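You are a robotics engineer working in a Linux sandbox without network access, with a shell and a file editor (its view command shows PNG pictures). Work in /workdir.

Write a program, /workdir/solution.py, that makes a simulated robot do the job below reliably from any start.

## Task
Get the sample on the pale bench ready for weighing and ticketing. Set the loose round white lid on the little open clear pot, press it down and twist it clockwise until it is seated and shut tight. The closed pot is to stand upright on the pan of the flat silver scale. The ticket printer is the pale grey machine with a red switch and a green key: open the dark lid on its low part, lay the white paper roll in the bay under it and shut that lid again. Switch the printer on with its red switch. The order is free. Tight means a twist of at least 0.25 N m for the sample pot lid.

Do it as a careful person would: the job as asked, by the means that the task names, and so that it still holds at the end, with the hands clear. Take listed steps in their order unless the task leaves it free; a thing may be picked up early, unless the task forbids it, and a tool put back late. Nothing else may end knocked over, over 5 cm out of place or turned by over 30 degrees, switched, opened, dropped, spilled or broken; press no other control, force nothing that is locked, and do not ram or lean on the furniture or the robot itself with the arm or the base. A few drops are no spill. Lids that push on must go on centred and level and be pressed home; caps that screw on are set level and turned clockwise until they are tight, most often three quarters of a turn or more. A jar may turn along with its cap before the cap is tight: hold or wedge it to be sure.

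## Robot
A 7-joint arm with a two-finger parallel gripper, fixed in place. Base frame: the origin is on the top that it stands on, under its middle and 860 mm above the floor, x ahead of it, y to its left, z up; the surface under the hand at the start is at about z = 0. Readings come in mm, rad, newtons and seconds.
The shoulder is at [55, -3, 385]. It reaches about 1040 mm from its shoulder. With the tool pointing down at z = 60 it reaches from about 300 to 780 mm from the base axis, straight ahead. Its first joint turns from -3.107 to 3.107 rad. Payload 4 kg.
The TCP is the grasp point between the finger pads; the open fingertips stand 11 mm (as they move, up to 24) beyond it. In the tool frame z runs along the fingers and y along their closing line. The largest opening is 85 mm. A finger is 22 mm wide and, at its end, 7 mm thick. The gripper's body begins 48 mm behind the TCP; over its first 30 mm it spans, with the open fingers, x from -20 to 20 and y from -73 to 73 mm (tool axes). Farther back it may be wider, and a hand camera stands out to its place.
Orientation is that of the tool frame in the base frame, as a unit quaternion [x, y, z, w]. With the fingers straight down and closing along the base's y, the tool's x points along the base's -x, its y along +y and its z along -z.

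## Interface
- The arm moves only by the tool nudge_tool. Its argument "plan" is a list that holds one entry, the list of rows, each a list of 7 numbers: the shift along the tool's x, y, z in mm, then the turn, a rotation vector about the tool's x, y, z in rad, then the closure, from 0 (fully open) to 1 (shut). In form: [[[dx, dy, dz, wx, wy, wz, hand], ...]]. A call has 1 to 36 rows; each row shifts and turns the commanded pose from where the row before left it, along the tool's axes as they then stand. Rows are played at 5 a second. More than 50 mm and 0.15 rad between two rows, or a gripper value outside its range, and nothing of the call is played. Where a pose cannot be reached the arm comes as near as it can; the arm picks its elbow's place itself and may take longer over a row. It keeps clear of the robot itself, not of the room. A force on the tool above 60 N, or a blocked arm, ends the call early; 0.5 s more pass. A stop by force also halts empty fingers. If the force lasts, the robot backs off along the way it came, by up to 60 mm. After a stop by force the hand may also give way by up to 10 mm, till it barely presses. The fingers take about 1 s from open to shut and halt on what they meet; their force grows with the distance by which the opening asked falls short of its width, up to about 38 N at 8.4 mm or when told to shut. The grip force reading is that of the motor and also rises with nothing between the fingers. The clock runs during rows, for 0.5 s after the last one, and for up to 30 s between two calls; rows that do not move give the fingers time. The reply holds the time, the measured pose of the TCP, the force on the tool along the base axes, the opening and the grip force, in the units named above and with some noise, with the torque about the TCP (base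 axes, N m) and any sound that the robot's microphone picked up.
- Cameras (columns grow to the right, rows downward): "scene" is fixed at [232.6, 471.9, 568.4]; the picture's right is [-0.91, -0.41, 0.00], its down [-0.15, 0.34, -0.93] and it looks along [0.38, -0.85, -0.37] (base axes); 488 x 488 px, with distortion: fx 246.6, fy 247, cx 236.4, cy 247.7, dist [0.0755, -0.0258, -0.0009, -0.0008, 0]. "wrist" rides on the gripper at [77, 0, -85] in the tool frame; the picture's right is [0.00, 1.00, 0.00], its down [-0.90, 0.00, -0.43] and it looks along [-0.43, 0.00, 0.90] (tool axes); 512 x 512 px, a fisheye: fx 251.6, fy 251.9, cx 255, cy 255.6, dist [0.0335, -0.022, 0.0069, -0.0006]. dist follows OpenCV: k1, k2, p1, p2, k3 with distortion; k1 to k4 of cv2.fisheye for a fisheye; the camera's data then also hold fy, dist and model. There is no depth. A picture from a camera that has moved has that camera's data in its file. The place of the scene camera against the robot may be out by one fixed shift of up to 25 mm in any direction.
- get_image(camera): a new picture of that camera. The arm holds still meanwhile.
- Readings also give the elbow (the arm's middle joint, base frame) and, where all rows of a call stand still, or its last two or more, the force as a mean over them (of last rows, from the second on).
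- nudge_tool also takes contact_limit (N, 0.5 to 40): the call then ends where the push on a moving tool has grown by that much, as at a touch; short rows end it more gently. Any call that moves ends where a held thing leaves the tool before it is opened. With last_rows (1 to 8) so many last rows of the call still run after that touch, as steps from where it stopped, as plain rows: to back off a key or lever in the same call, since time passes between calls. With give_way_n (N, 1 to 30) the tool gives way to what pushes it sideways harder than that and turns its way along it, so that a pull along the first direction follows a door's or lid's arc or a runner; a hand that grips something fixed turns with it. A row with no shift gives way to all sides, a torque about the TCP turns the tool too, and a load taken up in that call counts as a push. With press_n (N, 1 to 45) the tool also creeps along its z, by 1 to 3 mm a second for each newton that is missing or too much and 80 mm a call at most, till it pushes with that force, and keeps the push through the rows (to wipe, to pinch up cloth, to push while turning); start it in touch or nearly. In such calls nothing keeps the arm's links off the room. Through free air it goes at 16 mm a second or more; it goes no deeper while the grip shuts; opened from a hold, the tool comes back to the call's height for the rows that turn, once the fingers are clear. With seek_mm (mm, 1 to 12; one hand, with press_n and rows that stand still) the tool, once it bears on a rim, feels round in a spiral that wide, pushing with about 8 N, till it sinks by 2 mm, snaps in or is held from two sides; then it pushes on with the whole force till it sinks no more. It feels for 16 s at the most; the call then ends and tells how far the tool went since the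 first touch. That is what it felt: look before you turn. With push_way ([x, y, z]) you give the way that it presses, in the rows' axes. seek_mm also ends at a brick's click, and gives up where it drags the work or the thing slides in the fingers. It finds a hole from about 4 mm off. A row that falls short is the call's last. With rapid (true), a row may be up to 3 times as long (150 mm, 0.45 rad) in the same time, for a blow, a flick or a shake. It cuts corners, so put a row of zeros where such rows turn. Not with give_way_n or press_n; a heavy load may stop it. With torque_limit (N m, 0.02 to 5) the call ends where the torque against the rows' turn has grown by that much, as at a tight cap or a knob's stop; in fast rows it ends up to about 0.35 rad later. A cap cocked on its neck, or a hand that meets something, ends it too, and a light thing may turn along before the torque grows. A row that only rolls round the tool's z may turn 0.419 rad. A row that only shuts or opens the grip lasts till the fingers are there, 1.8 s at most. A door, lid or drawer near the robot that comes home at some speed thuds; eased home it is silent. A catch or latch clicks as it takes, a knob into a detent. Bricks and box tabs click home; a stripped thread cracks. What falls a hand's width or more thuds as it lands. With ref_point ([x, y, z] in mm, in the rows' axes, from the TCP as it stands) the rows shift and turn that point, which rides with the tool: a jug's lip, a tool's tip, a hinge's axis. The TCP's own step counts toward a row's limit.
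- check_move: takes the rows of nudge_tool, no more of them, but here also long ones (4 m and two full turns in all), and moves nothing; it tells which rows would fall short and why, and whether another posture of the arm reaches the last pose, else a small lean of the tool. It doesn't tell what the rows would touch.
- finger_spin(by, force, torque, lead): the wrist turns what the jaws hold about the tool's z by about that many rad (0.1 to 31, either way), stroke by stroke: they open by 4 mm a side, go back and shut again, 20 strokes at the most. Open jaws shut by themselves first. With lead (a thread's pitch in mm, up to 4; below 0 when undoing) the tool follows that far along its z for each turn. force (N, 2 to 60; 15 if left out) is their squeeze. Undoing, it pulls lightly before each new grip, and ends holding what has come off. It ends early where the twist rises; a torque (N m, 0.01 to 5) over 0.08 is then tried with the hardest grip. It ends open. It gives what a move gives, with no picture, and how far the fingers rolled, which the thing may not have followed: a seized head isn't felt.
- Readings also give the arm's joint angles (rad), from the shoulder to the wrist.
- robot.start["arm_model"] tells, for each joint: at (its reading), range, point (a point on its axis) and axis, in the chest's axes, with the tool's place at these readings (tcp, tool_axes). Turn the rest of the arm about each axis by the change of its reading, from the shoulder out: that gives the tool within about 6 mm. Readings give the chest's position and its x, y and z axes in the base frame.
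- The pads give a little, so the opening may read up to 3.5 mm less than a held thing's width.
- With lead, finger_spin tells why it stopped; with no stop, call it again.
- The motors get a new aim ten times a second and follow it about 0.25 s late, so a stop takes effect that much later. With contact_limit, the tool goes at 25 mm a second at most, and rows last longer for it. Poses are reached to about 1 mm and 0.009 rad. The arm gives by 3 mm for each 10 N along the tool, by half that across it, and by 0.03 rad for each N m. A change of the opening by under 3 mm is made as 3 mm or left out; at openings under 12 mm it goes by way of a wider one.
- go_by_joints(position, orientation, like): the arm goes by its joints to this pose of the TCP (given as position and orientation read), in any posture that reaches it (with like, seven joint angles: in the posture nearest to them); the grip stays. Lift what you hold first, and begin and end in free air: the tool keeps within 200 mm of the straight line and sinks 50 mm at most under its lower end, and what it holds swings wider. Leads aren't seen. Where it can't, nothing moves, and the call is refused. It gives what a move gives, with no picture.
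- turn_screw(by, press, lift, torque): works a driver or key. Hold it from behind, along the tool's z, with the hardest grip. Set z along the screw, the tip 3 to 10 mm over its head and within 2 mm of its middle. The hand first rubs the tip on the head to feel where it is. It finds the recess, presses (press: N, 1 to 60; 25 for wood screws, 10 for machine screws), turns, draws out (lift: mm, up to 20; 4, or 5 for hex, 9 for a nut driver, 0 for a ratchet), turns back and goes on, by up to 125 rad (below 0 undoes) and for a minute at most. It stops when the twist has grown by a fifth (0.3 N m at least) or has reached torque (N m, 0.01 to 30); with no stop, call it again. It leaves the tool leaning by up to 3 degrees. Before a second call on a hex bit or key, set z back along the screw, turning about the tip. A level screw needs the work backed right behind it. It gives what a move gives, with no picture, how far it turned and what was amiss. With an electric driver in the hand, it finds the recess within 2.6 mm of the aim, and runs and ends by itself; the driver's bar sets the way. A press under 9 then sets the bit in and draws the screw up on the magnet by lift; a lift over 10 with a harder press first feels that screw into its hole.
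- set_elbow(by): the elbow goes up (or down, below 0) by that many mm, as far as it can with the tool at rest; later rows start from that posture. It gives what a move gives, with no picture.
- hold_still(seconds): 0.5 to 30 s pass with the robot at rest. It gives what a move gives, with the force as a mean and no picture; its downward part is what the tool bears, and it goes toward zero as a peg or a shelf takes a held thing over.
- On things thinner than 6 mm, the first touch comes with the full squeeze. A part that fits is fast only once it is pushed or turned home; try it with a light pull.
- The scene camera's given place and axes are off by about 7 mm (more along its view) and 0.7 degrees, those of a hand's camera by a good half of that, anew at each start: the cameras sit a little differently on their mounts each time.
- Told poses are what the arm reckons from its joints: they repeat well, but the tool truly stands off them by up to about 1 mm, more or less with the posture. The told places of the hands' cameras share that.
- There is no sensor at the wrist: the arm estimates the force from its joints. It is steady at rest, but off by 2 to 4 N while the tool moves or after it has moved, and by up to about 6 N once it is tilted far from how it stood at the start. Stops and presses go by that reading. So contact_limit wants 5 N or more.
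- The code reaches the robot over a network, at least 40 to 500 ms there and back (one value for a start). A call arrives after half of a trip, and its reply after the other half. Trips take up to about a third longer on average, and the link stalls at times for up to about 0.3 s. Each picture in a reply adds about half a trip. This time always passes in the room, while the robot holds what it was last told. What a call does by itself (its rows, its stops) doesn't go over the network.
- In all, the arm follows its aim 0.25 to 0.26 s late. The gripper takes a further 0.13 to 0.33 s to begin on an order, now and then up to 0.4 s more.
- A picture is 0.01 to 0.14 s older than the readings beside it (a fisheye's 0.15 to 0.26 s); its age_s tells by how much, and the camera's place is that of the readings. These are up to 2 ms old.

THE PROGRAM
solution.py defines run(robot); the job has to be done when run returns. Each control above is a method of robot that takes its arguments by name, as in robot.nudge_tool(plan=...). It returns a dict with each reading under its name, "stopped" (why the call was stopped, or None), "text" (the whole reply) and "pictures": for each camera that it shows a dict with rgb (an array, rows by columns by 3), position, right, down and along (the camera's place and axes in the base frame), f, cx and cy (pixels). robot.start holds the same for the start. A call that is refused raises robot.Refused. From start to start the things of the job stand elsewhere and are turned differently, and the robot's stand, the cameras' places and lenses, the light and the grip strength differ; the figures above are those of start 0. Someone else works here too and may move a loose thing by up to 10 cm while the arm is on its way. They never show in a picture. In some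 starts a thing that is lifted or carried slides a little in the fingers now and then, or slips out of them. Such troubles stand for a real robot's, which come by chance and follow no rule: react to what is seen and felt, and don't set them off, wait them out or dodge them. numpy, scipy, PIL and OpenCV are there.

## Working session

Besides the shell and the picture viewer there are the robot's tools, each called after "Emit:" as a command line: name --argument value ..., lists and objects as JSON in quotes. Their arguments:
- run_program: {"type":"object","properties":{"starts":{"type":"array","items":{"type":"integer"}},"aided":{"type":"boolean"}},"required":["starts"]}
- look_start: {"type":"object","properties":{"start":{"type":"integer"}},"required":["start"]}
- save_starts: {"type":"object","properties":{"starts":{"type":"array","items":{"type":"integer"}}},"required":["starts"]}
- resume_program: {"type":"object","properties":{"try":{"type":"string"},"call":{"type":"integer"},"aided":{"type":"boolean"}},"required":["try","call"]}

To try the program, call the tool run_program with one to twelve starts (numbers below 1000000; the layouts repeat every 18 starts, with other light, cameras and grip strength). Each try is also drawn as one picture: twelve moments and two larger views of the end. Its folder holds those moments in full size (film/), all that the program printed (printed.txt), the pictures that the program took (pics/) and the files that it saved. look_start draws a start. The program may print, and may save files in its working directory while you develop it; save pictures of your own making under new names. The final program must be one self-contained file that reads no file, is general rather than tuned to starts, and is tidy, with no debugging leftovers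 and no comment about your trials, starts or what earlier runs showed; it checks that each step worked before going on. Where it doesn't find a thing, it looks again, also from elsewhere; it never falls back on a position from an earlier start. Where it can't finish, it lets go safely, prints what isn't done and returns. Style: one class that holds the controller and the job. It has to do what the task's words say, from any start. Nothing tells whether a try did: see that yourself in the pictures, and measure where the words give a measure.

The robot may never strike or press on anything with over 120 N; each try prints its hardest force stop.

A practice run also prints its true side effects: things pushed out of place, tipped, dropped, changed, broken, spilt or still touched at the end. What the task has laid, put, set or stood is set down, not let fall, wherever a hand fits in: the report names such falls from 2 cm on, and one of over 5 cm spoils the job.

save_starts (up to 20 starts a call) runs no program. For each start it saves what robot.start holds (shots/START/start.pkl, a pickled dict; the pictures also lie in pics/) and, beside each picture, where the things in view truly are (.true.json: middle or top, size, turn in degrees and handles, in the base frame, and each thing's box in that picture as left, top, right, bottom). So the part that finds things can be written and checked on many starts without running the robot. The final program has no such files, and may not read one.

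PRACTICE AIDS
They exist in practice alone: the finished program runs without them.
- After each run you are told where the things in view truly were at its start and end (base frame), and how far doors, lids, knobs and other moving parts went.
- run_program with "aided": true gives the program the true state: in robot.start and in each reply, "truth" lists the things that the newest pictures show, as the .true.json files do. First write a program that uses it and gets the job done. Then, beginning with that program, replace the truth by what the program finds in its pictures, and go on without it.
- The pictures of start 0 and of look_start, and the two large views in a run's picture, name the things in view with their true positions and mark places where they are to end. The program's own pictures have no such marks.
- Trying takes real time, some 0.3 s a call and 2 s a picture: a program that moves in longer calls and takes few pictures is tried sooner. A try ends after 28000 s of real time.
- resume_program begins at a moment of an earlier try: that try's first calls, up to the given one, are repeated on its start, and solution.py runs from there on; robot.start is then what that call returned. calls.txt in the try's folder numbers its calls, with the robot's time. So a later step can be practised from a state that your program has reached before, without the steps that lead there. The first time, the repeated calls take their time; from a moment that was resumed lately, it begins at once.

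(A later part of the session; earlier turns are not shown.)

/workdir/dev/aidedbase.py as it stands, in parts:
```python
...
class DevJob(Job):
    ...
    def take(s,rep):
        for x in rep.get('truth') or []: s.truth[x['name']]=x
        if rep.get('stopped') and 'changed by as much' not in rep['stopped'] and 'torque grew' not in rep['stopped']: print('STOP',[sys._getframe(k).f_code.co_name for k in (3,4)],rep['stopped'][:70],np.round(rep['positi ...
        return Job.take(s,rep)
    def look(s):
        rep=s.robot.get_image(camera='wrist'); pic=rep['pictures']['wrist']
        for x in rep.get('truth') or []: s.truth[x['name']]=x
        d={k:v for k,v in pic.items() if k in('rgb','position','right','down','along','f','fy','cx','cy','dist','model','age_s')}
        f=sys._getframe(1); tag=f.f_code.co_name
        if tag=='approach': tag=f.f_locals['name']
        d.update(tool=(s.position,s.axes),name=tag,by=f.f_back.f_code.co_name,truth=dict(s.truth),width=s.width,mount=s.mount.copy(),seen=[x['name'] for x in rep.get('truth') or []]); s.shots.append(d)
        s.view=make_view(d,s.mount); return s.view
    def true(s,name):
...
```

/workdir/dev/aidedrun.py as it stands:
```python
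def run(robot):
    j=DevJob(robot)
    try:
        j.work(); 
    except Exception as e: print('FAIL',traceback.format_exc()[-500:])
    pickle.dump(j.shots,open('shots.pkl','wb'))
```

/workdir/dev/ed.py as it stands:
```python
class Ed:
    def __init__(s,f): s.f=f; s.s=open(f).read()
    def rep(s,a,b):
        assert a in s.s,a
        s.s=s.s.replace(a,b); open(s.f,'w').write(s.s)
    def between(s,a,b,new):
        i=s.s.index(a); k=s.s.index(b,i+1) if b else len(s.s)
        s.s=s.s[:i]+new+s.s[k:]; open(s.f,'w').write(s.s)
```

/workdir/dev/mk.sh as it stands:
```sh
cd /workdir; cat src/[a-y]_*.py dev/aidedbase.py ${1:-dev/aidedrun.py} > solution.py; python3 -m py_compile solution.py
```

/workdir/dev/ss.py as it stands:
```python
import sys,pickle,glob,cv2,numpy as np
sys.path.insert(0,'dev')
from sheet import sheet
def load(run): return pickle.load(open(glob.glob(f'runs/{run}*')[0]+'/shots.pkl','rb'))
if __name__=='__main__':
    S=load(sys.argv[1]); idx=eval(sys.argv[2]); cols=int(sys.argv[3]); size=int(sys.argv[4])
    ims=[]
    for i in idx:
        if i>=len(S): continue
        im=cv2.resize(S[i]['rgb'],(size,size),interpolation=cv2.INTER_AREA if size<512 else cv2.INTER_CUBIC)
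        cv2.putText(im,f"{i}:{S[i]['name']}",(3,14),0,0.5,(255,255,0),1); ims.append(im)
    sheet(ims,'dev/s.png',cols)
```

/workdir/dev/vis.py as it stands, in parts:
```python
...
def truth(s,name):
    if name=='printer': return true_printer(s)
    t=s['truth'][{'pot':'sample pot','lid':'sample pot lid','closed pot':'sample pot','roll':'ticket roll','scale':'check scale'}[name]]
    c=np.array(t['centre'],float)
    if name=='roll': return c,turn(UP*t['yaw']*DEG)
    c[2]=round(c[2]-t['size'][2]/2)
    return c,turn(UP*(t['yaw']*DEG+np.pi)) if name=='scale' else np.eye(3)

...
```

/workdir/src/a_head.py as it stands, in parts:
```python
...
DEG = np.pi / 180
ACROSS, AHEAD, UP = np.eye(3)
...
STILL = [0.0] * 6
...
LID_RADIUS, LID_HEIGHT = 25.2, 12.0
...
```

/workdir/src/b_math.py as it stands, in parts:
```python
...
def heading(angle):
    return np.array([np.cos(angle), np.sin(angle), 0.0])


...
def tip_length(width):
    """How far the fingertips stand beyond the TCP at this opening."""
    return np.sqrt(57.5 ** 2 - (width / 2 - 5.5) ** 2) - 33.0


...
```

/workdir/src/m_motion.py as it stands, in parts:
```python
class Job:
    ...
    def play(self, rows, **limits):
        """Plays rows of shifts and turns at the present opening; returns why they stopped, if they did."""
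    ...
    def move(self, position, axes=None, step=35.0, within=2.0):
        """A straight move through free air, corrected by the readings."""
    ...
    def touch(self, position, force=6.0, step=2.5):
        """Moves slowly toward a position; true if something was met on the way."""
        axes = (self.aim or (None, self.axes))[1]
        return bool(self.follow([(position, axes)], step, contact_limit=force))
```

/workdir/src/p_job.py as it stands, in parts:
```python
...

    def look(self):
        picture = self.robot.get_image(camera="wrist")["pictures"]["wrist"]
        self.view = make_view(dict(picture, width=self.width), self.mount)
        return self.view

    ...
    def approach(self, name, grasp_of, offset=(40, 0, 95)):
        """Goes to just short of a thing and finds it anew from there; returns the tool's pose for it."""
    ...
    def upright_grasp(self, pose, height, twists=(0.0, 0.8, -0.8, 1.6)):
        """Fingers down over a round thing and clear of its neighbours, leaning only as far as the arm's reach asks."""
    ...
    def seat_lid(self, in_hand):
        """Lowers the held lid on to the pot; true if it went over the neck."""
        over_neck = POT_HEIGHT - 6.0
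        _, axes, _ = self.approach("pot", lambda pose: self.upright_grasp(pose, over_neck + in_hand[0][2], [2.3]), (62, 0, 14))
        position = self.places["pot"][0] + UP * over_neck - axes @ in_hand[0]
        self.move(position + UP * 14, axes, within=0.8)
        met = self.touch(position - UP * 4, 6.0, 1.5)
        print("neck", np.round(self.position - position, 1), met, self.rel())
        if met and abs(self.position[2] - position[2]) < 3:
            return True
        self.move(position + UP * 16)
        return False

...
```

```bash
cd /workdir && python3 - <<'E'
exec(open('dev/vis.py').read())
for r in ('032_start25','032_start35'):
    S=load(r); calls=[l.split()[0] for l in open(f'runs/{r}/calls.txt') if 'get_image' in l]
    print([(c,s['name'],round(s['width'])) for c,s in zip(calls,S)][-12:])
E
cat > dev/e7.py <<'E'
def run(robot):
    j=DevJob(robot); j.opening=0.0; j.mount=np.array([3.7,2.5,-1.6,-0.09*DEG,-0.54*DEG,0.25*DEG])
    def pot(): t=j.truth['sample pot']; return t['centre'],t['tilt']
    c=j.true('pot')[0]; j.places['pot']=(c,np.eye(3)); j.held={'name':'lid','width':j.width,'height':23}; j.places['lid']=(c,np.eye(3))
    ih=np.array([0,0,tip_length(2*LID_RADIUS)+2.5])
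    for off in ((2.0,0),(0,-2.5),(-2,2)):
        _, axes, _ = j.approach("pot", lambda pose: j.upright_grasp(pose, 34 + ih[2], [2.3]), (62, 0, 14))
        position = j.places["pot"][0] + UP * 34 - axes @ ih
        p=position+axes@(*off,0)
        j.move(p + UP * 14, axes, within=0.8); met = j.touch(p - UP * 4, 6.0, 1.5)
        print(off,'touch',np.round((j.position-position)@axes,1),pot()); t=j.reading['time_s']
        j.play([STILL]*4,press_n=10.0,seek_mm=5.0)
        print('  seek',np.round((j.position-position)@axes,1),pot(),round(j.reading['time_s']-t,1),j.reading['stopped'],j.reading['text'][:200].split('time_s')[0],j.heard)
        j.move(position+UP*16); print('  up',pot(),j.width)
E
sh dev/mk.sh dev/e7.py
```

```text
[('103', 'look_at_printer', 85), ('107', 'pot', 85), ('122', 'lid', 85), ('129', 'pot', 51), ('137', 'pot', 51), ('150', 'lid', 85), ('157', 'pot', 51), ('163', 'pot', 51), ('175', 'closed pot', 72), ('186', 'scale', 85), ('189', 'closed pot', 85), ('201', 'scale', 85)]
[('121', 'look_at_printer', 85), ('134', 'look_at_printer', 85), ('138', 'pot', 85), ('151', 'lid', 85), ('158', 'pot', 51), ('164', 'pot', 51), ('179', 'lid', 85), ('186', 'pot', 51), ('197', 'closed pot', 72), ('212', 'scale', 85), ('215', 'closed pot', 85), ('227', 'scale', 85)]
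```

Emit:
resume_program --try "032_start25" --call 129 --aided true

```text
start 25: the program crashed; ended at 316 s after 16 calls; force stops 0; side effects: pot/cap is still touched; picture: runs/033_start25/film.png
truly, at the start (base frame, mm): sample pot middle [277.0, 140.0, 20.0], turned -86.0 degrees; check scale pan top [360.0, -258.0, 18.0], turned 180.0 degrees; ticket roll lid middle [681.0, -439.0, 110.0], turned to -0.0 degrees (shut 0.0, open 105.0); ticket roll middle [683.0, -23.0, 26.0], turned 53.0 degrees; copper brown shampoo bottle pump middle [132.0, -497.0, 206.0], slid to -0.0 (shut 0.0, open 8.0); slate blue tester bottle pump middle [260.0, -487.0, 194.0], slid to -0.0 (shut 0.0, open 8.0); white price ticket middle [250.0, -700.0, 457.0], turned 180.0 degrees; white scalp cream tube middle [215.0, -740.0, 559.0], turned -30.0 degrees; sage green hair oil box flap middle [20.0, -478.0, 152.0], turned to -0.0 degrees (shut 0.0, open 160.0); white scalp cream tube middle [144.0, -740.0, 559.0], turned -179.0 degrees; white scalp cream tube middle [290.0, -740.0, 559.0], turned -179.0 degrees; copper brown shampoo bottle middle [130.0, -500.0, 93.0], turned 180.0 degrees; slate blue tester bottle middle [260.0, -490.0, 88.0], turned 180.0 degrees; sage green hair oil box flap middle [-70.0, -458.0, 152.0], turned to -0.0 degrees (shut 0.0, open 160.0); white scalp cream tube middle [216.0, -798.0, 559.0], turned -180.0 degrees; sage green hair oil box middle [20.0, -480.0, 76.0], turned 174.0 degrees
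truly, at the end (base frame, mm): sample pot middle [471.0, -14.0, 173.0], turned -85.0 degrees; check scale pan top [360.0, -258.0, 18.0], turned 180.0 degrees; ticket roll lid middle [681.0, -439.0, 110.0], turned to -0.0 degrees (shut 0.0, open 105.0); sample pot lid middle [470.0, -14.0, 193.0], turned -170.0 degrees; return slip card middle [580.0, -175.0, 0.0], turned -176.0 degrees; check scale tare button middle [305.0, -154.0, 19.0], slid to -0.0 (shut 0.0, open 2.0); check scale middle [360.0, -240.0, 9.0], turned 180.0 degrees; rubber stamp middle [550.0, -300.0, 39.0], turned -170.0 degrees; old yellow offer ticket middle [770.0, -180.0, 0.0], turned 168.0 degrees
truly, parts that move: ticket roll lid turns from 0 (shut) to 105 (open) degrees: -0 at the start, -0 to 103.4 on the way, -0 at the end; copper brown shampoo bottle pump slides from 0 (shut) to 8 (open) mm: -0 at the start, -0 to -0 on the way, -0 at the end; slate blue tester bottle pump slides from 0 (shut) to 8 (open) mm: -0 at the start, -0 to -0 on the way, -0 at the end; sage green hair oil box flap turns from 0 (shut) to 160 (open) degrees: -0 at the start, -0 to -0 on the way, -0 at the end; sage green hair oil box flap turns from 0 (shut) to 160 (open) degrees: -0 at the start, -0 to -0 on the way, -0 at the end; hair oil box flap turns from 0 (shut) to 160 (open) degrees: -0 at the start, -0 to -0 on the way, -0 at the end; check scale tare button slides from 0 (shut) to 2 (open) mm: -0 at the start, -0 to -0 on the way, -0 at the end
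(2.0, 0) touch [ 1.4  0.2 -6.7] ([425.0, 29.0, 20.0], 0)
  seek [ 1.6 -4.4 -1.2] ([422.0, 26.0, 20.0], 0) 17.6 None  
  up ([427.0, 29.0, 34.0], 1) 50.7
Traceback (most recent call last):
  File "solution.py", line 1107, in run
    _, axes, _ = j.approach("pot", lambda pose: j.upright_grasp(pose, 34 + ih[2], [2.3]), (62, 0, 14))
                 ~~~~~~~~~~^^^^^^^^^^^^^^^^^^^^^^^^^^^^^^^^^^^^^^^^^^^^^^^^^^^^^^^^^^^^^^^^^^^^^^^^^^^
  File "solution.py", line 1091, in approach
    r=Job.approach(s,name,*a); s.audit('close',name,1.8); return r
  File "solution.py", line 681, in approach
    check(not self.held, f"the {name} is no longer where it was")
    ~~~~~^^^^^^^^^^^^^^^^^^^^^^^^^^^^^^^^^^^^^^^^^^^^^^^^^^^^^^^^
  File "solution.py", line 101, in check
    raise RuntimeError(trouble)
RuntimeError: the pot is no longer where it was
```

```bash
cd /workdir && PYTHONPATH=dev python3 - <<'E'
from ed import Ed
e=Ed('src/p_job.py')
e.rep('''"""Lowers the held lid on to the pot; true if it went over the neck."""''','''"""Lowers the held lid on to the pot, and a little to each side while it meets the rim; true if it went over the neck."""''')
e.between('''        self.move(position + UP * 14, axes, within=0.8)
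        met''','''        self.move(position + UP * 16)''','''        self.move(position + UP * 14, axes)
        for aside in [0.0] + [1.2 * heading(a * DEG) for a in (0, 120, 240, 60, 180, 300)]:
            self.move(position + aside + UP * 10, within=0.6)
            if not self.touch(position + aside - UP * 4, 6.0, 1.5):
                break
            print("neck", np.round((self.position - position) @ axes, 1), end=" ")
            if self.position[2] < position[2] + 3:
                return True
''')
e.rep('''    def look(self):
''','''    def look(self):
        self.play([STILL])
''')
e=Ed('dev/aidedbase.py'); e.rep("    def look(s):\n","    def look(s):\n        s.play([STILL])\n")
e.rep("and 'torque grew' not in rep['stopped']","and 'torque grew' not in rep['stopped'] and sys._getframe(2).f_code.co_name!='tighten_lid'")
E
sh dev/mk.sh
```

```text
(no output)
```

Emit:
run_program --starts '[22,24,28,33]' --aided true

```text
start 22: the program ran to its end; ended at 399 s after 213 calls; force stops 0; side effects: none; picture: runs/034_start22/film.png
truly, at the start (base frame, mm): sample pot middle [346.0, 10.0, 20.0], turned -87.0 degrees; check scale pan top [360.0, -258.0, 18.0], turned 180.0 degrees; ticket roll lid middle [681.0, -439.0, 110.0], turned to -0.0 degrees (shut 0.0, open 105.0); ticket roll middle [618.0, 111.0, 26.0], turned -103.0 degrees; ticket station power switch middle [713.0, -364.0, 72.0], turned to -8.0 degrees (shut -8.0, open 8.0); slate blue tester bottle pump middle [260.0, -487.0, 194.0], slid to -0.0 (shut 0.0, open 8.0); check scale middle [360.0, -240.0, 9.0], turned 180.0 degrees; check scale tare button middle [305.0, -154.0, 19.0], slid to -0.0 (shut 0.0, open 2.0); copper brown shampoo bottle pump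 middle [132.0, -496.0, 206.0], slid to -0.0 (shut 0.0, open 8.0); rubber stamp middle [550.0, -300.0, 39.0], turned -170.0 degrees; slate blue tester bottle middle [260.0, -490.0, 88.0], turned -180.0 degrees
truly, at the end (base frame, mm): sample pot middle [362.0, -258.0, 38.0], turned -133.0 degrees; check scale pan top [360.0, -258.0, 18.0], turned -180.0 degrees; ticket roll lid middle [682.0, -439.0, 110.0], turned to -0.0 degrees (shut 0.0, open 105.0); ticket station power switch middle [713.0, -364.0, 72.0], turned to 8.0 degrees (shut -8.0, open 8.0); sample pot lid middle [362.0, -258.0, 55.0], turned -119.0 degrees; slate blue tester bottle pump middle [260.0, -487.0, 194.0], slid to -0.0 (shut 0.0, open 8.0); check scale middle [360.0, -240.0, 9.0], turned -180.0 degrees; check scale tare button middle [305.0, -154.0, 19.0], slid to -0.0 (shut 0.0, open 2.0); copper brown shampoo bottle pump middle [132.0, -496.0, 206.0], slid to -0.0 (shut 0.0, open 8.0); rubber stamp middle [550.0, -300.0, 39.0], turned -170.0 degrees; slate blue tester bottle middle [260.0, -490.0, 88.0], turned -180.0 degrees; ink pad middle [430.0, -470.0, 8.0], turned -180.0 degrees; return slip card middle [580.0, -175.0, 0.0], turned -176.0 degrees; copper brown shampoo bottle middle [130.0, -500.0, 93.0], turned 180.0 degrees; green print key middle [658.0, -366.0, 73.0], slid to -0.0 (shut 0.0, open 4.0); sage green hair oil box flap middle [20.0, -478.0, 152.0], turned to -0.0 degrees (shut 0.0, open 160.0)
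truly, parts that move: ticket roll lid turns from 0 (shut) to 105 (open) degrees: -0 at the start, -0 to 104 on the way, -0 at the end; ticket station power switch turns from -8 (shut) to 8 (open) degrees: -8 at the start, -8 to 8 on the way, 8 at the end; slate blue tester bottle pump slides from 0 (shut) to 8 (open) mm: -0 at the start, -0 to -0 on the way, -0 at the end; check scale tare button slides from 0 (shut) to 2 (open) mm: -0 at the start, -0 to -0 on the way, -0 at the end; copper brown shampoo bottle pump slides from 0 (shut) to 8 (open) mm: -0 at the start, -0 to -0 on the way, -0 at the end; sage green hair oil box flap turns from 0 (shut) to 160 (open) degrees: -0 at the start, -0 to -0 on the way, -0 at the end; plum shampoo box flap turns from 0 (shut) to 160 (open) degrees: -0 at the start, -0 to -0 on the way, -0 at the end; sage green hair oil box flap turns from 0 (shut) to 160 (open) degrees: -0 at the start, -0 to -0 on the way, -0 at the end
JUMP approach [-0.4  1.4 -1.5  1.3 -1.6 -1.7  3.1] [0.2 0.7 0.  1.1 0.1 1.4 1.1]
grip roll 52.1 38.2; held [ 1.2 -0.4  2.6] 1.0; bay 6.0 [ 0.8 56.3 91. ] 91.7
grip pot 44.8 38.4; grip lid 50.9 38.0; neck [-0.5 -0.3 -5. ] neck [-0.9  1.3 -5.7] neck [ 0.1  0.4 -5.1] neck [-0.3 -0.7 -5.5] neck [-0.4  0.5 -5.8] neck [ 0.4 -0.9  0. ] turned -3.1 (23, -114)
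tight [ 5.9 -1.5 -1.5] 43.5 0.0 (15, -131) probe probe (15, -133)
grip closed pot 50.9 37.8; The job is done.

start 24: the program ran to its end; ended at 947 s after 699 calls; force stops 0; side effects: none; picture: runs/034_start24/film.png
truly, at the start (base frame, mm): sample pot middle [403.0, -67.0, 20.0], turned -116.0 degrees; check scale pan top [360.0, -258.0, 18.0], turned 180.0 degrees; ticket roll lid middle [681.0, -439.0, 110.0], turned to -0.0 degrees (shut 0.0, open 105.0); ticket roll middle [737.0, 87.0, 26.0], turned 117.0 degrees; slate blue tester bottle pump middle [260.0, -487.0, 194.0], slid to -0.0 (shut 0.0, open 8.0); copper brown shampoo bottle pump middle [132.0, -497.0, 206.0], slid to -0.0 (shut 0.0, open 8.0); white price ticket middle [250.0, -700.0, 457.0], turned 180.0 degrees; white scalp cream tube middle [290.0, -740.0, 559.0], turned -179.0 degrees; white scalp cream tube middle [144.0, -740.0, 559.0], turned -179.0 degrees; sage green hair oil box flap middle [20.0, -478.0, 152.0], turned to -0.0 degrees (shut 0.0, open 160.0); slate blue tester bottle middle [260.0, -490.0, 88.0], turned 180.0 degrees; copper brown shampoo bottle middle [130.0, -500.0, 93.0], turned 180.0 degrees; sage green hair oil box flap middle [-70.0, -458.0, 152.0], turned to -0.0 degrees (shut 0.0, open 160.0); sage green hair oil box middle [20.0, -480.0, 76.0], turned 174.0 degrees
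truly, at the end (base frame, mm): sample pot middle [359.0, -259.0, 38.0], turned 165.0 degrees; check scale pan top [360.0, -258.0, 18.0], turned 180.0 degrees; ticket roll lid middle [681.0, -517.0, 173.0], turned to 102.4 degrees (shut 0.0, open 105.0); ticket roll middle [737.0, 87.0, 26.0], turned 117.0 degrees; sample pot lid middle [359.0, -259.0, 55.0], turned -164.0 degrees; slate blue tester bottle pump middle [260.0, -487.0, 194.0], slid to -0.0 (shut 0.0, open 8.0); check scale middle [360.0, -240.0, 9.0], turned 180.0 degrees; check scale tare button middle [305.0, -154.0, 19.0], slid to -0.0 (shut 0.0, open 2.0); copper brown shampoo bottle pump middle [132.0, -497.0, 206.0], slid to -0.0 (shut 0.0, open 8.0); rubber stamp middle [550.0, -300.0, 39.0], turned -170.0 degrees; slate blue tester bottle middle [260.0, -490.0, 88.0], turned 180.0 degrees; ink pad middle [430.0, -470.0, 8.0], turned 180.0 degrees; return slip card middle [580.0, -175.0, 0.0], turned -176.0 degrees; copper brown shampoo bottle middle [130.0, -500.0, 93.0], turned 180.0 degrees; green print key middle [658.0, -365.0, 73.0], slid to -0.0 (shut 0.0, open 4.0); sage green hair oil box flap middle [20.0, -478.0, 152.0], turned to -0.0 degrees (shut 0.0, open 160.0)
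truly, parts that move: ticket roll lid turns from 0 (shut) to 105 (open) degrees: -0 at the start, -0 to 102.4 on the way, 102.4 at the end; slate blue tester bottle pump slides from 0 (shut) to 8 (open) mm: -0 at the start, -0 to -0 on the way, -0 at the end; copper brown shampoo bottle pump slides from 0 (shut) to 8 (open) mm: -0 at the start, -0 to -0 on the way, -0 at the end; sage green hair oil box flap turns from 0 (shut) to 160 (open) degrees: -0 at the start, -0 to -0 on the way, -0 at the end; sage green hair oil box flap turns from 0 (shut) to 160 (open) degrees: -0 at the start, -0 to -0 on the way, -0 at the end; plum shampoo box flap turns from 0 (shut) to 160 (open) degrees: -0 at the start, -0 to -0 on the way, -0 at the end; sage green hair oil box flap turns from 0 (shut) to 160 (open) degrees: -0 at the start, -0 to -0 on the way, -0 at the end; green print key slides from 0 (shut) to 4 (open) mm: -0 at the start, -0 to -0 on the way, -0 at the end
Setback: the lid could not be made out from all sides.
Setback: the lid could not be made out from all sides.
Setback: the lid could not be made out from all sides.
Setback: the lid could not be made out from all sides.
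Setback: the lid could not be made out from all sides.
Setback: the lid could not be made out from all sides.
Setback: the printer could not be made out from close by.
ERR close printer [-3.1  2.9  0. ]
JUMP look_at_printer [ 0.1  0.4  0.7  1.9 -0.1  0.3 -0.3] [-0.4  0.4  0.   1.9  0.8  0.4 -1.1]
Setback: the printer could not be made out from close by.
MISS survey printer
Setback: the printer was not found.
MISS survey printer
Setback: the printer was not found.
MISS survey printer
Setback: the printer was not found.
MISS survey printer
Setback: the printer was not found.
MISS survey printer
Setback: the printer was not found.
MISS survey printer
Setback: the printer was not found.
MISS survey printer
Setback: the printer was not found.
MISS survey printer
Setback: the printer was not found.
MISS survey printer
Setback: the printer was not found.
MISS survey printer
Setback: the printer was not found.
ERR close lid [ 0.6 -4.9  0. ]
grip lid 50.8 34.3; ERR close pot [-0.4 -4.3  0. ]
neck [-0.   0.5 -6.3] neck [-0.6  1.9 -6.4] neck [ 1.  -0.  -6.1] neck [-0.3 -0.4 -6.2] neck [-0.3  0.5 -6.2] neck [ 0.4 -1.7 -6.2] neck [-1.   0.7 -6.3] ERR close pot [-0.4 -4.1  0. ]
neck [ 0.2  0.1 -6.3] neck [-0.8  1.3 -6.5] neck [ 0.6  1.3 -6.3] neck [-0.8 -0.6 -6.4] neck [ 0.2  1.4 -6.3] neck [ 0.  -1.  -6.4] neck [-1.   0.7 -6.1] Setback: the lid does not go over the pot's neck.
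ERR close lid [ 0.4 -5.   0. ]
grip lid 50.8 33.3; ERR close pot [ 0.5 -3.9  0. ]
neck [-0.4  0.4 -6. ] neck [-0.8  1.2 -6.2] neck [ 1.2  1.  -6. ] neck [-0.6 -0.5 -6.3] neck [ 0.6  0.1 -0.3] turned -3.4 (43, -145)
ERR close closed pot [-3.6 -1.5  0. ]
tight [ 5.3 -2.3 -1.5] 46.4 0.3 (31, 168) probe (31, 164)
ERR close closed pot [-3.8  0.3  0. ]
grip closed pot 50.4 33.0; Not done: the paper roll is not in the shut printer; the printer is not switched on.

start 28: the program ran to its end; ended at 389 s after 201 calls; force stops 0; side effects: none; picture: runs/034_start28/film.png
truly, at the start (base frame, mm): sample pot middle [182.0, 226.0, 20.0], turned 132.0 degrees; check scale pan top [437.0, 72.0, 18.0], turned -135.0 degrees; ticket roll lid middle [792.0, 172.0, 110.0], turned to -0.0 degrees (shut 0.0, open 105.0); ticket roll middle [432.0, 612.0, 26.0], turned -153.0 degrees; ticket station power switch middle [762.0, 247.0, 72.0], turned to -8.0 degrees (shut -8.0, open 8.0)
truly, at the end (base frame, mm): sample pot middle [437.0, 72.0, 38.0], turned 44.0 degrees; check scale pan top [437.0, 72.0, 18.0], turned -135.0 degrees; ticket roll lid middle [792.0, 171.0, 110.0], turned to -0.0 degrees (shut 0.0, open 105.0); ticket station power switch middle [762.0, 247.0, 72.0], turned to 8.0 degrees (shut -8.0, open 8.0); sample pot lid middle [437.0, 72.0, 55.0], turned -116.0 degrees; slate blue tester bottle pump middle [528.0, -160.0, 194.0], slid to -0.0 (shut 0.0, open 8.0); check scale middle [424.0, 85.0, 9.0], turned -135.0 degrees; check scale tare button middle [325.0, 107.0, 19.0], slid to -0.0 (shut 0.0, open 2.0); copper brown shampoo bottle pump middle [444.0, -258.0, 206.0], slid to -0.0 (shut 0.0, open 8.0); slate blue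 tester bottle middle [530.0, -163.0, 88.0], turned -135.0 degrees; rubber stamp middle [601.0, 177.0, 39.0], turned -125.0 degrees; ink pad middle [636.0, -28.0, 8.0], turned -135.0 degrees; return slip card middle [534.0, 286.0, 0.0], turned -131.0 degrees; copper brown shampoo bottle middle [445.0, -262.0, 93.0], turned -135.0 degrees; green print key middle [723.0, 207.0, 73.0], slid to -0.0 (shut 0.0, open 4.0); sage green hair oil box flap middle [352.0, -324.0, 152.0], turned to -0.0 degrees (shut 0.0, open 160.0)
truly, parts that move: ticket roll lid turns from 0 (shut) to 105 (open) degrees: -0 at the start, -0 to 103.3 on the way, -0 at the end; ticket station power switch turns from -8 (shut) to 8 (open) degrees: -8 at the start, -8 to 8 on the way, 8 at the end; check scale tare button slides from 0 (shut) to 2 (open) mm: -0 at the start, -0 to -0 on the way, -0 at the end; green print key slides from 0 (shut) to 4 (open) mm: -0 at the start, -0 to -0 on the way, -0 at the end; slate blue tester bottle pump slides from 0 (shut) to 8 (open) mm: -0 at the start, -0 to -0 on the way, -0 at the end; copper brown shampoo bottle pump slides from 0 (shut) to 8 (open) mm: -0 at the start, -0 to -0 on the way, -0 at the end; sage green hair oil box flap turns from 0 (shut) to 160 (open) degrees: -0 at the start, -0 to -0 on the way, -0 at the end; sage green hair oil box flap turns from 0 (shut) to 160 (open) degrees: -0 at the start, -0 to -0 on the way, -0 at the end
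JUMP load_printer [ 1.2  0.8  0.8  1.6  0.9  0.4 -1.3] [ 0.7  0.7  0.   1.6  1.5  0.8 -1.7]
grip roll 51.9 36.7; held [-1.2 -0.2  2.5] 1.0; bay 8.0 [ 0.8 56.7 91.1] 92.2
JUMP load_printer [-0.7  0.8 -0.9  1.6  0.2  0.1  0.6] [-0.2  0.6  0.   1.6 -1.5  0.5  1.9]
JUMP look_at_printer [ 0.3  0.5  0.2  1.9 -2.   0.4  2.1] [ 0.1  0.5  0.   1.9 -2.1  0.3  2.3]
JUMP approach [-0.4  0.4 -1.8  2.1 -2.7 -1.2  2.5] [ 1.1 -0.1  0.   2.1  0.   1.1  0. ]
refused
grip pot 44.9 36.2; JUMP approach [-0.   0.6 -1.4  1.8 -2.5 -1.3  2.7] [ 0.9  0.2  0.   1.8 -0.   1.1  0.2]
grip lid 50.3 36.0; neck [-0.5 -0.  -1.2] turned -3.2 (209, 106)
tight [ 5.4  4.7 -1.7] 46.2 5.9 (201, 47) probe (200, 44)
grip closed pot 50.7 37.0; The job is done.

start 33: the program ran to its end; ended at 1094 s after 785 calls; force stops 0; side effects: none; picture: runs/034_start33/film.png
truly, at the start (base frame, mm): sample pot middle [386.0, 118.0, 20.0], turned 160.0 degrees; check scale pan top [360.0, -258.0, 18.0], turned 180.0 degrees; ticket roll lid middle [681.0, -439.0, 110.0], turned to -0.0 degrees (shut 0.0, open 105.0); ticket roll middle [914.0, -16.0, 26.0], turned -84.0 degrees; ticket station power switch middle [713.0, -364.0, 72.0], turned to -8.0 degrees (shut -8.0, open 8.0)
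truly, at the end (base frame, mm): sample pot middle [358.0, -261.0, 38.0], turned 72.0 degrees; check scale pan top [360.0, -258.0, 18.0], turned 180.0 degrees; ticket roll lid middle [681.0, -439.0, 110.0], turned to -0.0 degrees (shut 0.0, open 105.0); ticket roll middle [914.0, -16.0, 26.0], turned -84.0 degrees; ticket station power switch middle [713.0, -364.0, 72.0], turned to -8.0 degrees (shut -8.0, open 8.0); sample pot lid middle [358.0, -261.0, 55.0], turned -141.0 degrees; check scale middle [360.0, -240.0, 9.0], turned 180.0 degrees; slate blue tester bottle pump middle [260.0, -487.0, 194.0], slid to -0.0 (shut 0.0, open 8.0); check scale tare button middle [305.0, -154.0, 19.0], slid to -0.0 (shut 0.0, open 2.0); rubber stamp middle [550.0, -300.0, 39.0], turned -170.0 degrees; slate blue tester bottle middle [260.0, -490.0, 88.0], turned 180.0 degrees; copper brown shampoo bottle pump middle [132.0, -497.0, 206.0], slid to -0.0 (shut 0.0, open 8.0); ink pad middle [430.0, -470.0, 8.0], turned 180.0 degrees; return slip card middle [580.0, -175.0, 0.0], turned -176.0 degrees; green print key middle [658.0, -365.0, 73.0], slid to -0.0 (shut 0.0, open 4.0); copper brown shampoo bottle middle [130.0, -500.0, 93.0], turned 180.0 degrees
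truly, parts that move: ticket roll lid turns from 0 (shut) to 105 (open) degrees: -0 at the start, -0 to -0 on the way, -0 at the end; ticket station power switch turns from -8 (shut) to 8 (open) degrees: -8 at the start, -8 to -8 on the way, -8 at the end; sage green hair oil box flap turns from 0 (shut) to 160 (open) degrees: -0 at the start, -0 to -0 on the way, -0 at the end; copper brown shampoo bottle pump slides from 0 (shut) to 8 (open) mm: -0 at the start, -0 to -0 on the way, -0 at the end; slate blue tester bottle pump slides from 0 (shut) to 8 (open) mm: -0 at the start, -0 to -0 on the way, -0 at the end; hair mask flip lid turns from 0 (shut) to 150 (open) degrees: -0 at the start, -0 to -0 on the way, -0 at the end; sage green hair oil box flap turns from 0 (shut) to 160 (open) degrees: -0 at the start, -0 to -0 on the way, -0 at the end; plum shampoo box flap turns from 0 (shut) to 160 (open) degrees: -0 at the start, -0 to -0 on the way, -0 at the end
JUMP survey [-2.  -0.1 -1.7  1.7 -0.1  1.5 -2.8] [-0.1  0.   0.   1.7  0.   1.4 -3.1]
Setback: the lid could not be made out from all sides.
Setback: the lid could not be made out from all sides.
Setback: the lid could not be made out from all sides.
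Setback: the lid could not be made out from all sides.
Setback: the lid could not be made out from all sides.
Setback: the lid could not be made out from all sides.
Setback: the printer could not be made out from close by.
Setback: the printer could not be made out from close by.
Setback: the printer could not be made out from close by.
Setback: the printer could not be made out from close by.
Setback: the printer could not be made out from close by.
MISS survey printer
Setback: the printer was not found.
Setback: the printer could not be made out from close by.
Setback: the printer could not be made out from close by.
Setback: the printer could not be made out from close by.
Setback: the printer could not be made out from close by.
Setback: the printer could not be made out from close by.
Setback: the printer could not be made out from close by.
ERR close lid [-3.5  1.8  0. ]
grip lid 50.7 37.3; ERR close pot [-2.7 -0.4  0. ]
neck [-0.2  0.5 -5.5] neck [-1.6  1.4 -5.2] neck [ 0.9  0.6 -5.4] neck [ 0.  -0.9 -5.4] neck [-0.7  2.2 -5.3] neck [ 0.6  0.1 -5.2] neck [-1.7 -0.2 -5.3] ERR close pot [-2.8  2.   0. ]
neck [-0.5  0.  -4.6] neck [-0.3  1.2  0.4] turned -3.2 (158, 132)
ERR close closed pot [0.5 6.1 0. ]
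tight [ 5.4  1.7 -0.2] 44.6 3.9 (149, 74) probe (147, 72)
ERR close scale [ 5.6 -1.2  0. ]
ERR close closed pot [8.4 4.6 0. ]
grip closed pot 50.4 36.9; ERR close scale [ 5.2 -1.   0. ]
Not done: the paper roll is not in the shut printer; the printer is not switched on.
```

```bash
cd /workdir; ls; ls src dev; wc -l src/*; cat dev/mk.sh; cat src/a_head.py src/b_math.py src/d_vision.py
```

```text
__pycache__
dev
pics
runs
shots
solution.py
src
start0
dev:
aidedbase.py
aidedrun.py
cal.py
cal2.py
crop.py
devjob.py
e1.py
e2.py
e3.py
e4.py
e5.py
e6.py
e7.py
ed.py
g1.py
g2.py
g3.py
kin.py
lay.py
lib.py
m_scene0.png
m_scene1.png
m_scene2.png
m_wrist0.png
m_wrist1.png
m_wrist2.png
mk.sh
mont.py
mounts.pkl
rep.py
s.png
sheet.py
ss.py
summ.py
t.py
t1.py
t2.py
t3.py
t4.py
t5.py
t6.py
t7.py
t8.py
vis.py

src:
a_head.py
b_math.py
d_vision.py
e_things.py
m_motion.py
p_job.py
   37 src/a_head.py
   64 src/b_math.py
  182 src/d_vision.py
  166 src/e_things.py
  170 src/m_motion.py
  432 src/p_job.py
 1051 total
cd /workdir; cat src/[a-y]_*.py dev/aidedbase.py ${1:-dev/aidedrun.py} > solution.py; python3 -m py_compile solution.py
"""Loads the ticket printer and switches it on, caps the sample pot and stands it on the scale.

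Lengths are in mm and angles in rad. A pose is a pair (position, rotation matrix). The bench top is z = 0.
The printer's own frame lies on the bench under the middle of its lid's hinge, with x along the hinge toward
the tall part and y toward the front. The scale's y points to its display.
"""
from collections import namedtuple
from contextlib import suppress
from itertools import cycle, product

import cv2
import numpy as np
from scipy.optimize import least_squares
from scipy.spatial.transform import Rotation

DEG = np.pi / 180
ACROSS, AHEAD, UP = np.eye(3)
OPEN = 85.0
STILL = [0.0] * 6
TIGHT = 0.25

POT_RADIUS, POT_HEIGHT = 22.5, 40.0
LID_RADIUS, LID_HEIGHT = 25.2, 12.0
CLOSED_HEIGHT = 43.0
ROLL_RADIUS, ROLL_LENGTH, CORE_RADIUS = 26.0, 78.0, 11.5
PAN = np.array([0.0, -18.0, 18.0])
HINGE = np.array([0.0, 0.0, 110.0])
BAY = np.array([2.0, 55.0, 35.0])
SWITCH = np.array([34.0, 142.0, 82.0])
BULK = {"printer": [((-66, -5, 0), (190, 146, 113)), ((68, -5, 0), (190, 138, 190)), ((-45, 130, 0), (48, 166, 37))],
        "scale": [((-85, -110, 0), (85, 110, 22))],
        "pot": [((-23, -23, 0), (23, 23, 40))]}

OVER_BENCH, OVER_PRINTER = 130.0, 300.0
SCALE_VIEWS = ((20, 0, 190), (-50, 0, 170), (90, 50, 190))
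FROM_FRONT = [(bearing, tilt) for tilt in (60, 52, 68) for bearing in (-60, -45, -75, -90, -105, -120)]
FROM_SIDE = [(bearing, tilt) for tilt in (55, 47, 63) for bearing in (-20, -30, -10)]

def unit(v):
    v = np.asarray(v, float)
    return v / (np.linalg.norm(v, axis=-1, keepdims=True) + 1e-12)


def wrap(angle, period=2 * np.pi):
    return (angle + period / 2) % period - period / 2


def turn(rotvec):
    return Rotation.from_rotvec(rotvec).as_matrix()


def heading(angle):
    return np.array([np.cos(angle), np.sin(angle), 0.0])


def direction(v):
    return np.arctan2(v[1], v[0])


def tool_axes(yaw, lean=(0.0, 0.0)):
    """Fingers down with the camera toward yaw, then swung so that they point off by the vector lean."""
    return turn([lean[1], -lean[0], 0.0]) @ turn(UP * yaw) @ np.diag([1.0, -1.0, -1.0])


def leaning(yaw, tilt):
    """Fingers tilted toward yaw, with the camera on the upper side."""
    return tool_axes(yaw, tilt * heading(yaw))


def yaw_and_lean(axes):
    lean = unit(axes[:2, 2]) * np.arccos(np.clip(-axes[2, 2], -1, 1))
    return direction(turn([-lean[1], lean[0], 0.0]) @ axes[:, 0]), lean


def tip_length(width):
    """How far the fingertips stand beyond the TCP at this opening."""
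    return np.sqrt(57.5 ** 2 - (width / 2 - 5.5) ** 2) - 33.0


def strain(joints):
    """How far the wrist's two rolling joints are turned."""
    return max(abs(joints[4]), abs(joints[6]))


def hand_points(width):
    """Corners of the fingers, knuckles, body and camera in the tool's frame."""
    half, tip = width / 2, tip_length(width)
    corners = [(11, half, tip), (11, half + 8, tip), (9, half + 14, tip - 8), (9, half + 14, tip - 26), (14, half + 32, tip - 48),
               (20, 70, -80), (34, 34, -110), (34, 34, -170), (34, 34, -240)]
    camera = [(95, y, z) for y in (-45, 0, 45) for z in (-75, -100)]
    return np.array([(a * x, b * y, z) for x, y, z in corners for a in (-1, 1) for b in (-1, 1)] + camera, float)


def round_hinge(along, radius, degrees):
    """A point of the printer's frame on the arc of its lid."""
    return HINGE + turn(ACROSS * degrees * DEG) @ (along, radius, 0.0)


def check(condition, trouble):
    if not condition:
        raise RuntimeError(trouble)


def make_view(picture, mount):
    """A wrist picture with the camera's corrected pose, its brightness, its red against its blue, and where the hand hides nothing."""
    left, _, right = np.linalg.svd(np.array([picture["right"], picture["down"], picture["along"]]).T)
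    eye, axes = shifted((np.array(picture["position"], float), left @ right), mount)
    rgb = cv2.GaussianBlur(picture["rgb"].astype(np.float32), (0, 0), 0.8)
    centre = np.array([picture["cx"], picture["cy"]])
    clear = cv2.circle(np.zeros(rgb.shape[:2], np.float32), centre.astype(int).tolist(), int(1.12 * picture["f"]), 1.0, -1)
    gap = 0.27 * picture["width"] / OPEN
    hand = np.array([(gap, 0.55), (gap, 0.11), (0.47, 0.11), (0.6, 0.31), (0.86, 0.39), (1.1, 0.8), (1.1, 1.1)])
    cv2.fillPoly(clear, [(centre + picture["f"] * np.vstack([hand, hand[::-1] * (-1, 1)])).astype(np.int32)], 0.0)
    grey = rgb.mean(2)
    warmth = 200 * cv2.GaussianBlur((rgb[..., 0] + 30) / (rgb[..., 2] + 30), (0, 0), 0.7) ** 4
    return dict(picture, eye=eye, axes=axes, rgb=rgb, grey=grey, warmth=warmth, clear=clear, pale=np.percentile(grey[clear > 0], 85))


def project(view, points):
    """Pixels of points in a fisheye view."""
    local = (points - view["eye"]) @ view["axes"]
    off_axis = np.hypot(local[..., 0], local[..., 1]) + 1e-9
    angle = np.arctan2(off_axis, local[..., 2])
    scale = angle * np.polyval([*view["dist"][::-1], 1.0], angle ** 2) / off_axis
    return local[..., :2] * scale[..., None] * [view["f"], view["fy"]] + [view["cx"], view["cy"]]


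def sample(image, pixels):
    flat = pixels.reshape(-1, 2).astype(np.float32)
    padded = np.resize(flat, (len(flat) // 1024 + 1, 1024, 2))
    values = cv2.remap(image, padded, None, cv2.INTER_LINEAR)
    return values.reshape(-1, *image.shape[2:])[:len(flat)].reshape(*pixels.shape[:-1], *image.shape[2:])


def edges(points, along, brighter):
    """Rows of a point on an edge, the edge's direction and the way to its brighter side."""
    return np.hstack(np.broadcast_arrays(points, unit(along), unit(brighter)))


def line(start, end, brighter, spacing=6.0):
    span = np.subtract(end, start)
    count = max(2, int(np.linalg.norm(span) / spacing))
    return edges(start + np.outer((np.arange(count) + 0.5) / count, span), span, brighter)


def ring(radius, height, count=40):
    """A level circle that is brighter inside."""
    out = np.array([heading(a) for a in np.arange(count) * 2 * np.pi / count])
    return edges(radius * out + UP * height, np.cross(UP, out), -out)


def patch(corners):
    """The border of a flat shape that is darker inside."""
    corners = np.array(corners, float)
    ahead = np.roll(corners, -1, 0)
    normal = np.cross(corners, ahead).sum(0)
    return np.vstack([line(a, b, np.cross(b - a, normal)) for a, b in zip(corners, ahead)])


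def slab(eye, corners, low, high):
    """The silhouette of a dark level plate."""
    near, far = (high, low) if eye[2] > high else (low, high)
    outline = patch([(x, y, near) for x, y in corners])
    outline[((eye - outline[:, :3]) * outline[:, 6:]).sum(1) > 0, 2] = far
    return outline


def inverted(outline):
    return outline * np.repeat([1, 1, -1], 3)


def cylinder(eye, radius, low, high, ends):
    """The outline of a bright cylinder on the z axis as seen from eye, with the end that shows or without it."""
    parts = []
    for height, end_seen in ((low, eye[2] < low), (high, eye[2] > high)):
        rim = ring(radius, height)
        rim[:, 6:] = unit(UP * (low + high) / 2 - rim[:, :3])
        parts.append(rim[(rim[:, :2] @ eye[:2] > radius ** 2) != (ends and end_seen)])
    if np.hypot(*eye[:2]) > radius:
        for side in (-1, 1):
            out = heading(direction(eye) + side * np.arccos(radius / np.hypot(*eye[:2])))
            parts.append(line(radius * out + UP * low, radius * out + UP * high, -out, 4.0))
    return np.vstack(parts)


def placed(outline, pose):
    origin, axes = pose
    return np.hstack([outline[:, :3] @ axes.T + origin, outline[:, 3:6] @ axes.T, outline[:, 6:] @ axes.T])


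def seen_edges(view, outline):
    """Pixels of edge points and their normals toward the brighter side."""
    pixels = project(view, outline[..., :3])
    along = unit(project(view, outline[..., :3] + outline[..., 3:6]) - pixels)
    normals = along[..., ::-1] * [1, -1]
    side = ((project(view, outline[..., :3] + outline[..., 6:]) - pixels) * normals).sum(-1)
    return pixels, normals * np.sign(side)[..., None]


def nearest_steps(image, pixels, normals, reach, signed=True):
    """Distance along each normal to the best step up in brightness (or either way), and that step's relative height."""
    offsets = np.arange(-np.ceil(2 * reach) - 3, np.ceil(2 * reach) + 4) / 2
    profile = sample(image, pixels[:, None] + offsets[:, None] * normals[:, None])
    slope, offsets = profile[:, 2:] - profile[:, :-2], offsets[1:-1]
    slope = slope if signed else np.abs(slope)
    peaks = (slope[:, 1:-1] >= slope[:, :-2]) & (slope[:, 1:-1] >= slope[:, 2:])
    merit = peaks * np.sqrt(np.maximum(slope[:, 1:-1], 0)) * np.exp(-0.5 * (offsets[1:-1] / reach) ** 2)
    rows, best = np.arange(len(pixels)), merit.argmax(1) + 1
    before, peak, after = (slope[rows, best + k] for k in (-1, 0, 1))
    shift = np.clip(0.25 * (after - before) / (2 * peak - before - after + 1e-6), -0.5, 0.5)
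    return offsets[best] + shift, (merit.max(1) > 0) * peak / (profile[rows, best + 1] + 10)


def shifted(pose, change):
    """A pose after a shift and a turn in its own axes."""
    origin, axes = pose
    return origin + axes @ change[:3], axes @ turn(change[3:])


def fit(view, outline_from, pose, slack, reach, channel="grey", signed=True):
    """Lays an outline on the edges in a view, searching so many pixels from it.

    slack tells how far each of the pose's six freedoms may be off. Returns the pose and the share of the
    outline that has an edge under it.
    """
    slack = np.array(slack, float)
    free = np.diag(slack)[slack > 0]
    drift = np.zeros(len(free))
    for reach in np.geomspace(reach, 1.5, 7):
        outline = outline_from((view["eye"] - pose[0]) @ pose[1])
        pixels, normals = seen_edges(view, placed(outline, pose))
        clear = sample(view["clear"], pixels) > 0.99
        if clear.sum() < max(12, 0.4 * len(outline)):
            return pose, 0.0
        points, pixels, normals = outline[clear, :3], pixels[clear], normals[clear]
        gaps, heights = nearest_steps(view[channel], pixels, normals, reach, signed)
        moved = np.array([points @ axes.T + origin for origin, axes in (shifted(pose, 0.01 * f) for f in free)])
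        rates = 100 * ((project(view, moved) - pixels) * normals).sum(-1).T
        step = np.zeros(len(free))
        for scale in (reach, reach / 2, reach / 4, reach / 4):
            weights = np.clip(heights / 0.04, 0, 1) / (1 + ((gaps - rates @ step) / scale) ** 2) ** 2
            step = np.linalg.solve(rates.T * weights @ rates + np.eye(len(free)), rates.T * weights @ gaps - drift)
        drift += step
        pose = shifted(pose, step @ free)
    return pose, np.mean((np.abs(gaps - rates @ step) < 1.0) & (heights > 0.015))


def doubled(vectors):
    """Flat vectors with their angles doubled, so that opposite ones become alike."""
    x, y = np.moveaxis(vectors, -1, 0)
    return np.stack([x * x - y * y, 2 * x * y], -1) / (np.hypot(x, y)[..., None] + 1e-9)


def scan(view, look, origin, span):
    """Slides and turns a thing's outline over a level square round origin; returns the best score and its pose."""
    eye, centre, yaws = view["eye"], origin + UP * look.height, np.multiply(look.yaws, DEG)

    def flatten(points):
        return (eye + (points - eye) * (centre[2] - eye[2]) / (points[:, 2:] - eye[2]) - centre)[:, :2] / look.cell

    stencils = []
    for yaw in yaws:
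        outline = placed(look.outline((eye - origin) @ turn(UP * yaw)), (origin, turn(UP * yaw)))
        spots, along, brighter = (flatten(outline[:, :3] + step) for step in (0.0, outline[:, 3:6], outline[:, 6:]))
        normals = unit(along - spots)[:, ::-1] * [1, -1]
        stencils.append((np.rint(spots).astype(int), normals * np.sign(((brighter - spots) * normals).sum(1, keepdims=True))))
    margin, half = max(np.abs(spots).max() for spots, _ in stencils), int(span / look.cell / 2) + 1
    steps = np.arange(-half - margin, half + margin + 1) * look.cell
    pixels = project(view, centre + steps[:, None, None] * ACROSS + steps[None, :, None] * AHEAD)
    blur = max(0.3, 0.5 * look.cell * view["f"] / np.linalg.norm(centre - eye))
    plane = np.log(sample(cv2.GaussianBlur(view[look.channel], (0, 0), blur), pixels) + 10)
    slope = np.dstack(np.gradient(cv2.GaussianBlur(plane, (0, 0), 0.7)))
    slope *= (sample(view["clear"], pixels) / (np.linalg.norm(slope, axis=2) + 0.008))[..., None]
    slope = (slope if look.signed else doubled(slope)).astype(np.float32)
    best = (0.0, None)
    for yaw, (spots, normals) in zip(yaws, stencils):
        kernel = np.zeros((2 * margin + 1, 2 * margin + 1, 2), np.float32)
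        np.add.at(kernel, tuple(spots.T + margin), (normals if look.signed else doubled(normals)) / len(spots))
        scores = cv2.matchTemplate(slope, kernel, cv2.TM_CCORR)
        if scores.max() > best[0]:
            offset = (np.array(np.unravel_index(scores.argmax(), scores.shape)) - half) * look.cell
            best = (scores.max(), (origin + np.append(offset, 0.0), turn(UP * yaw)))
    return best
```

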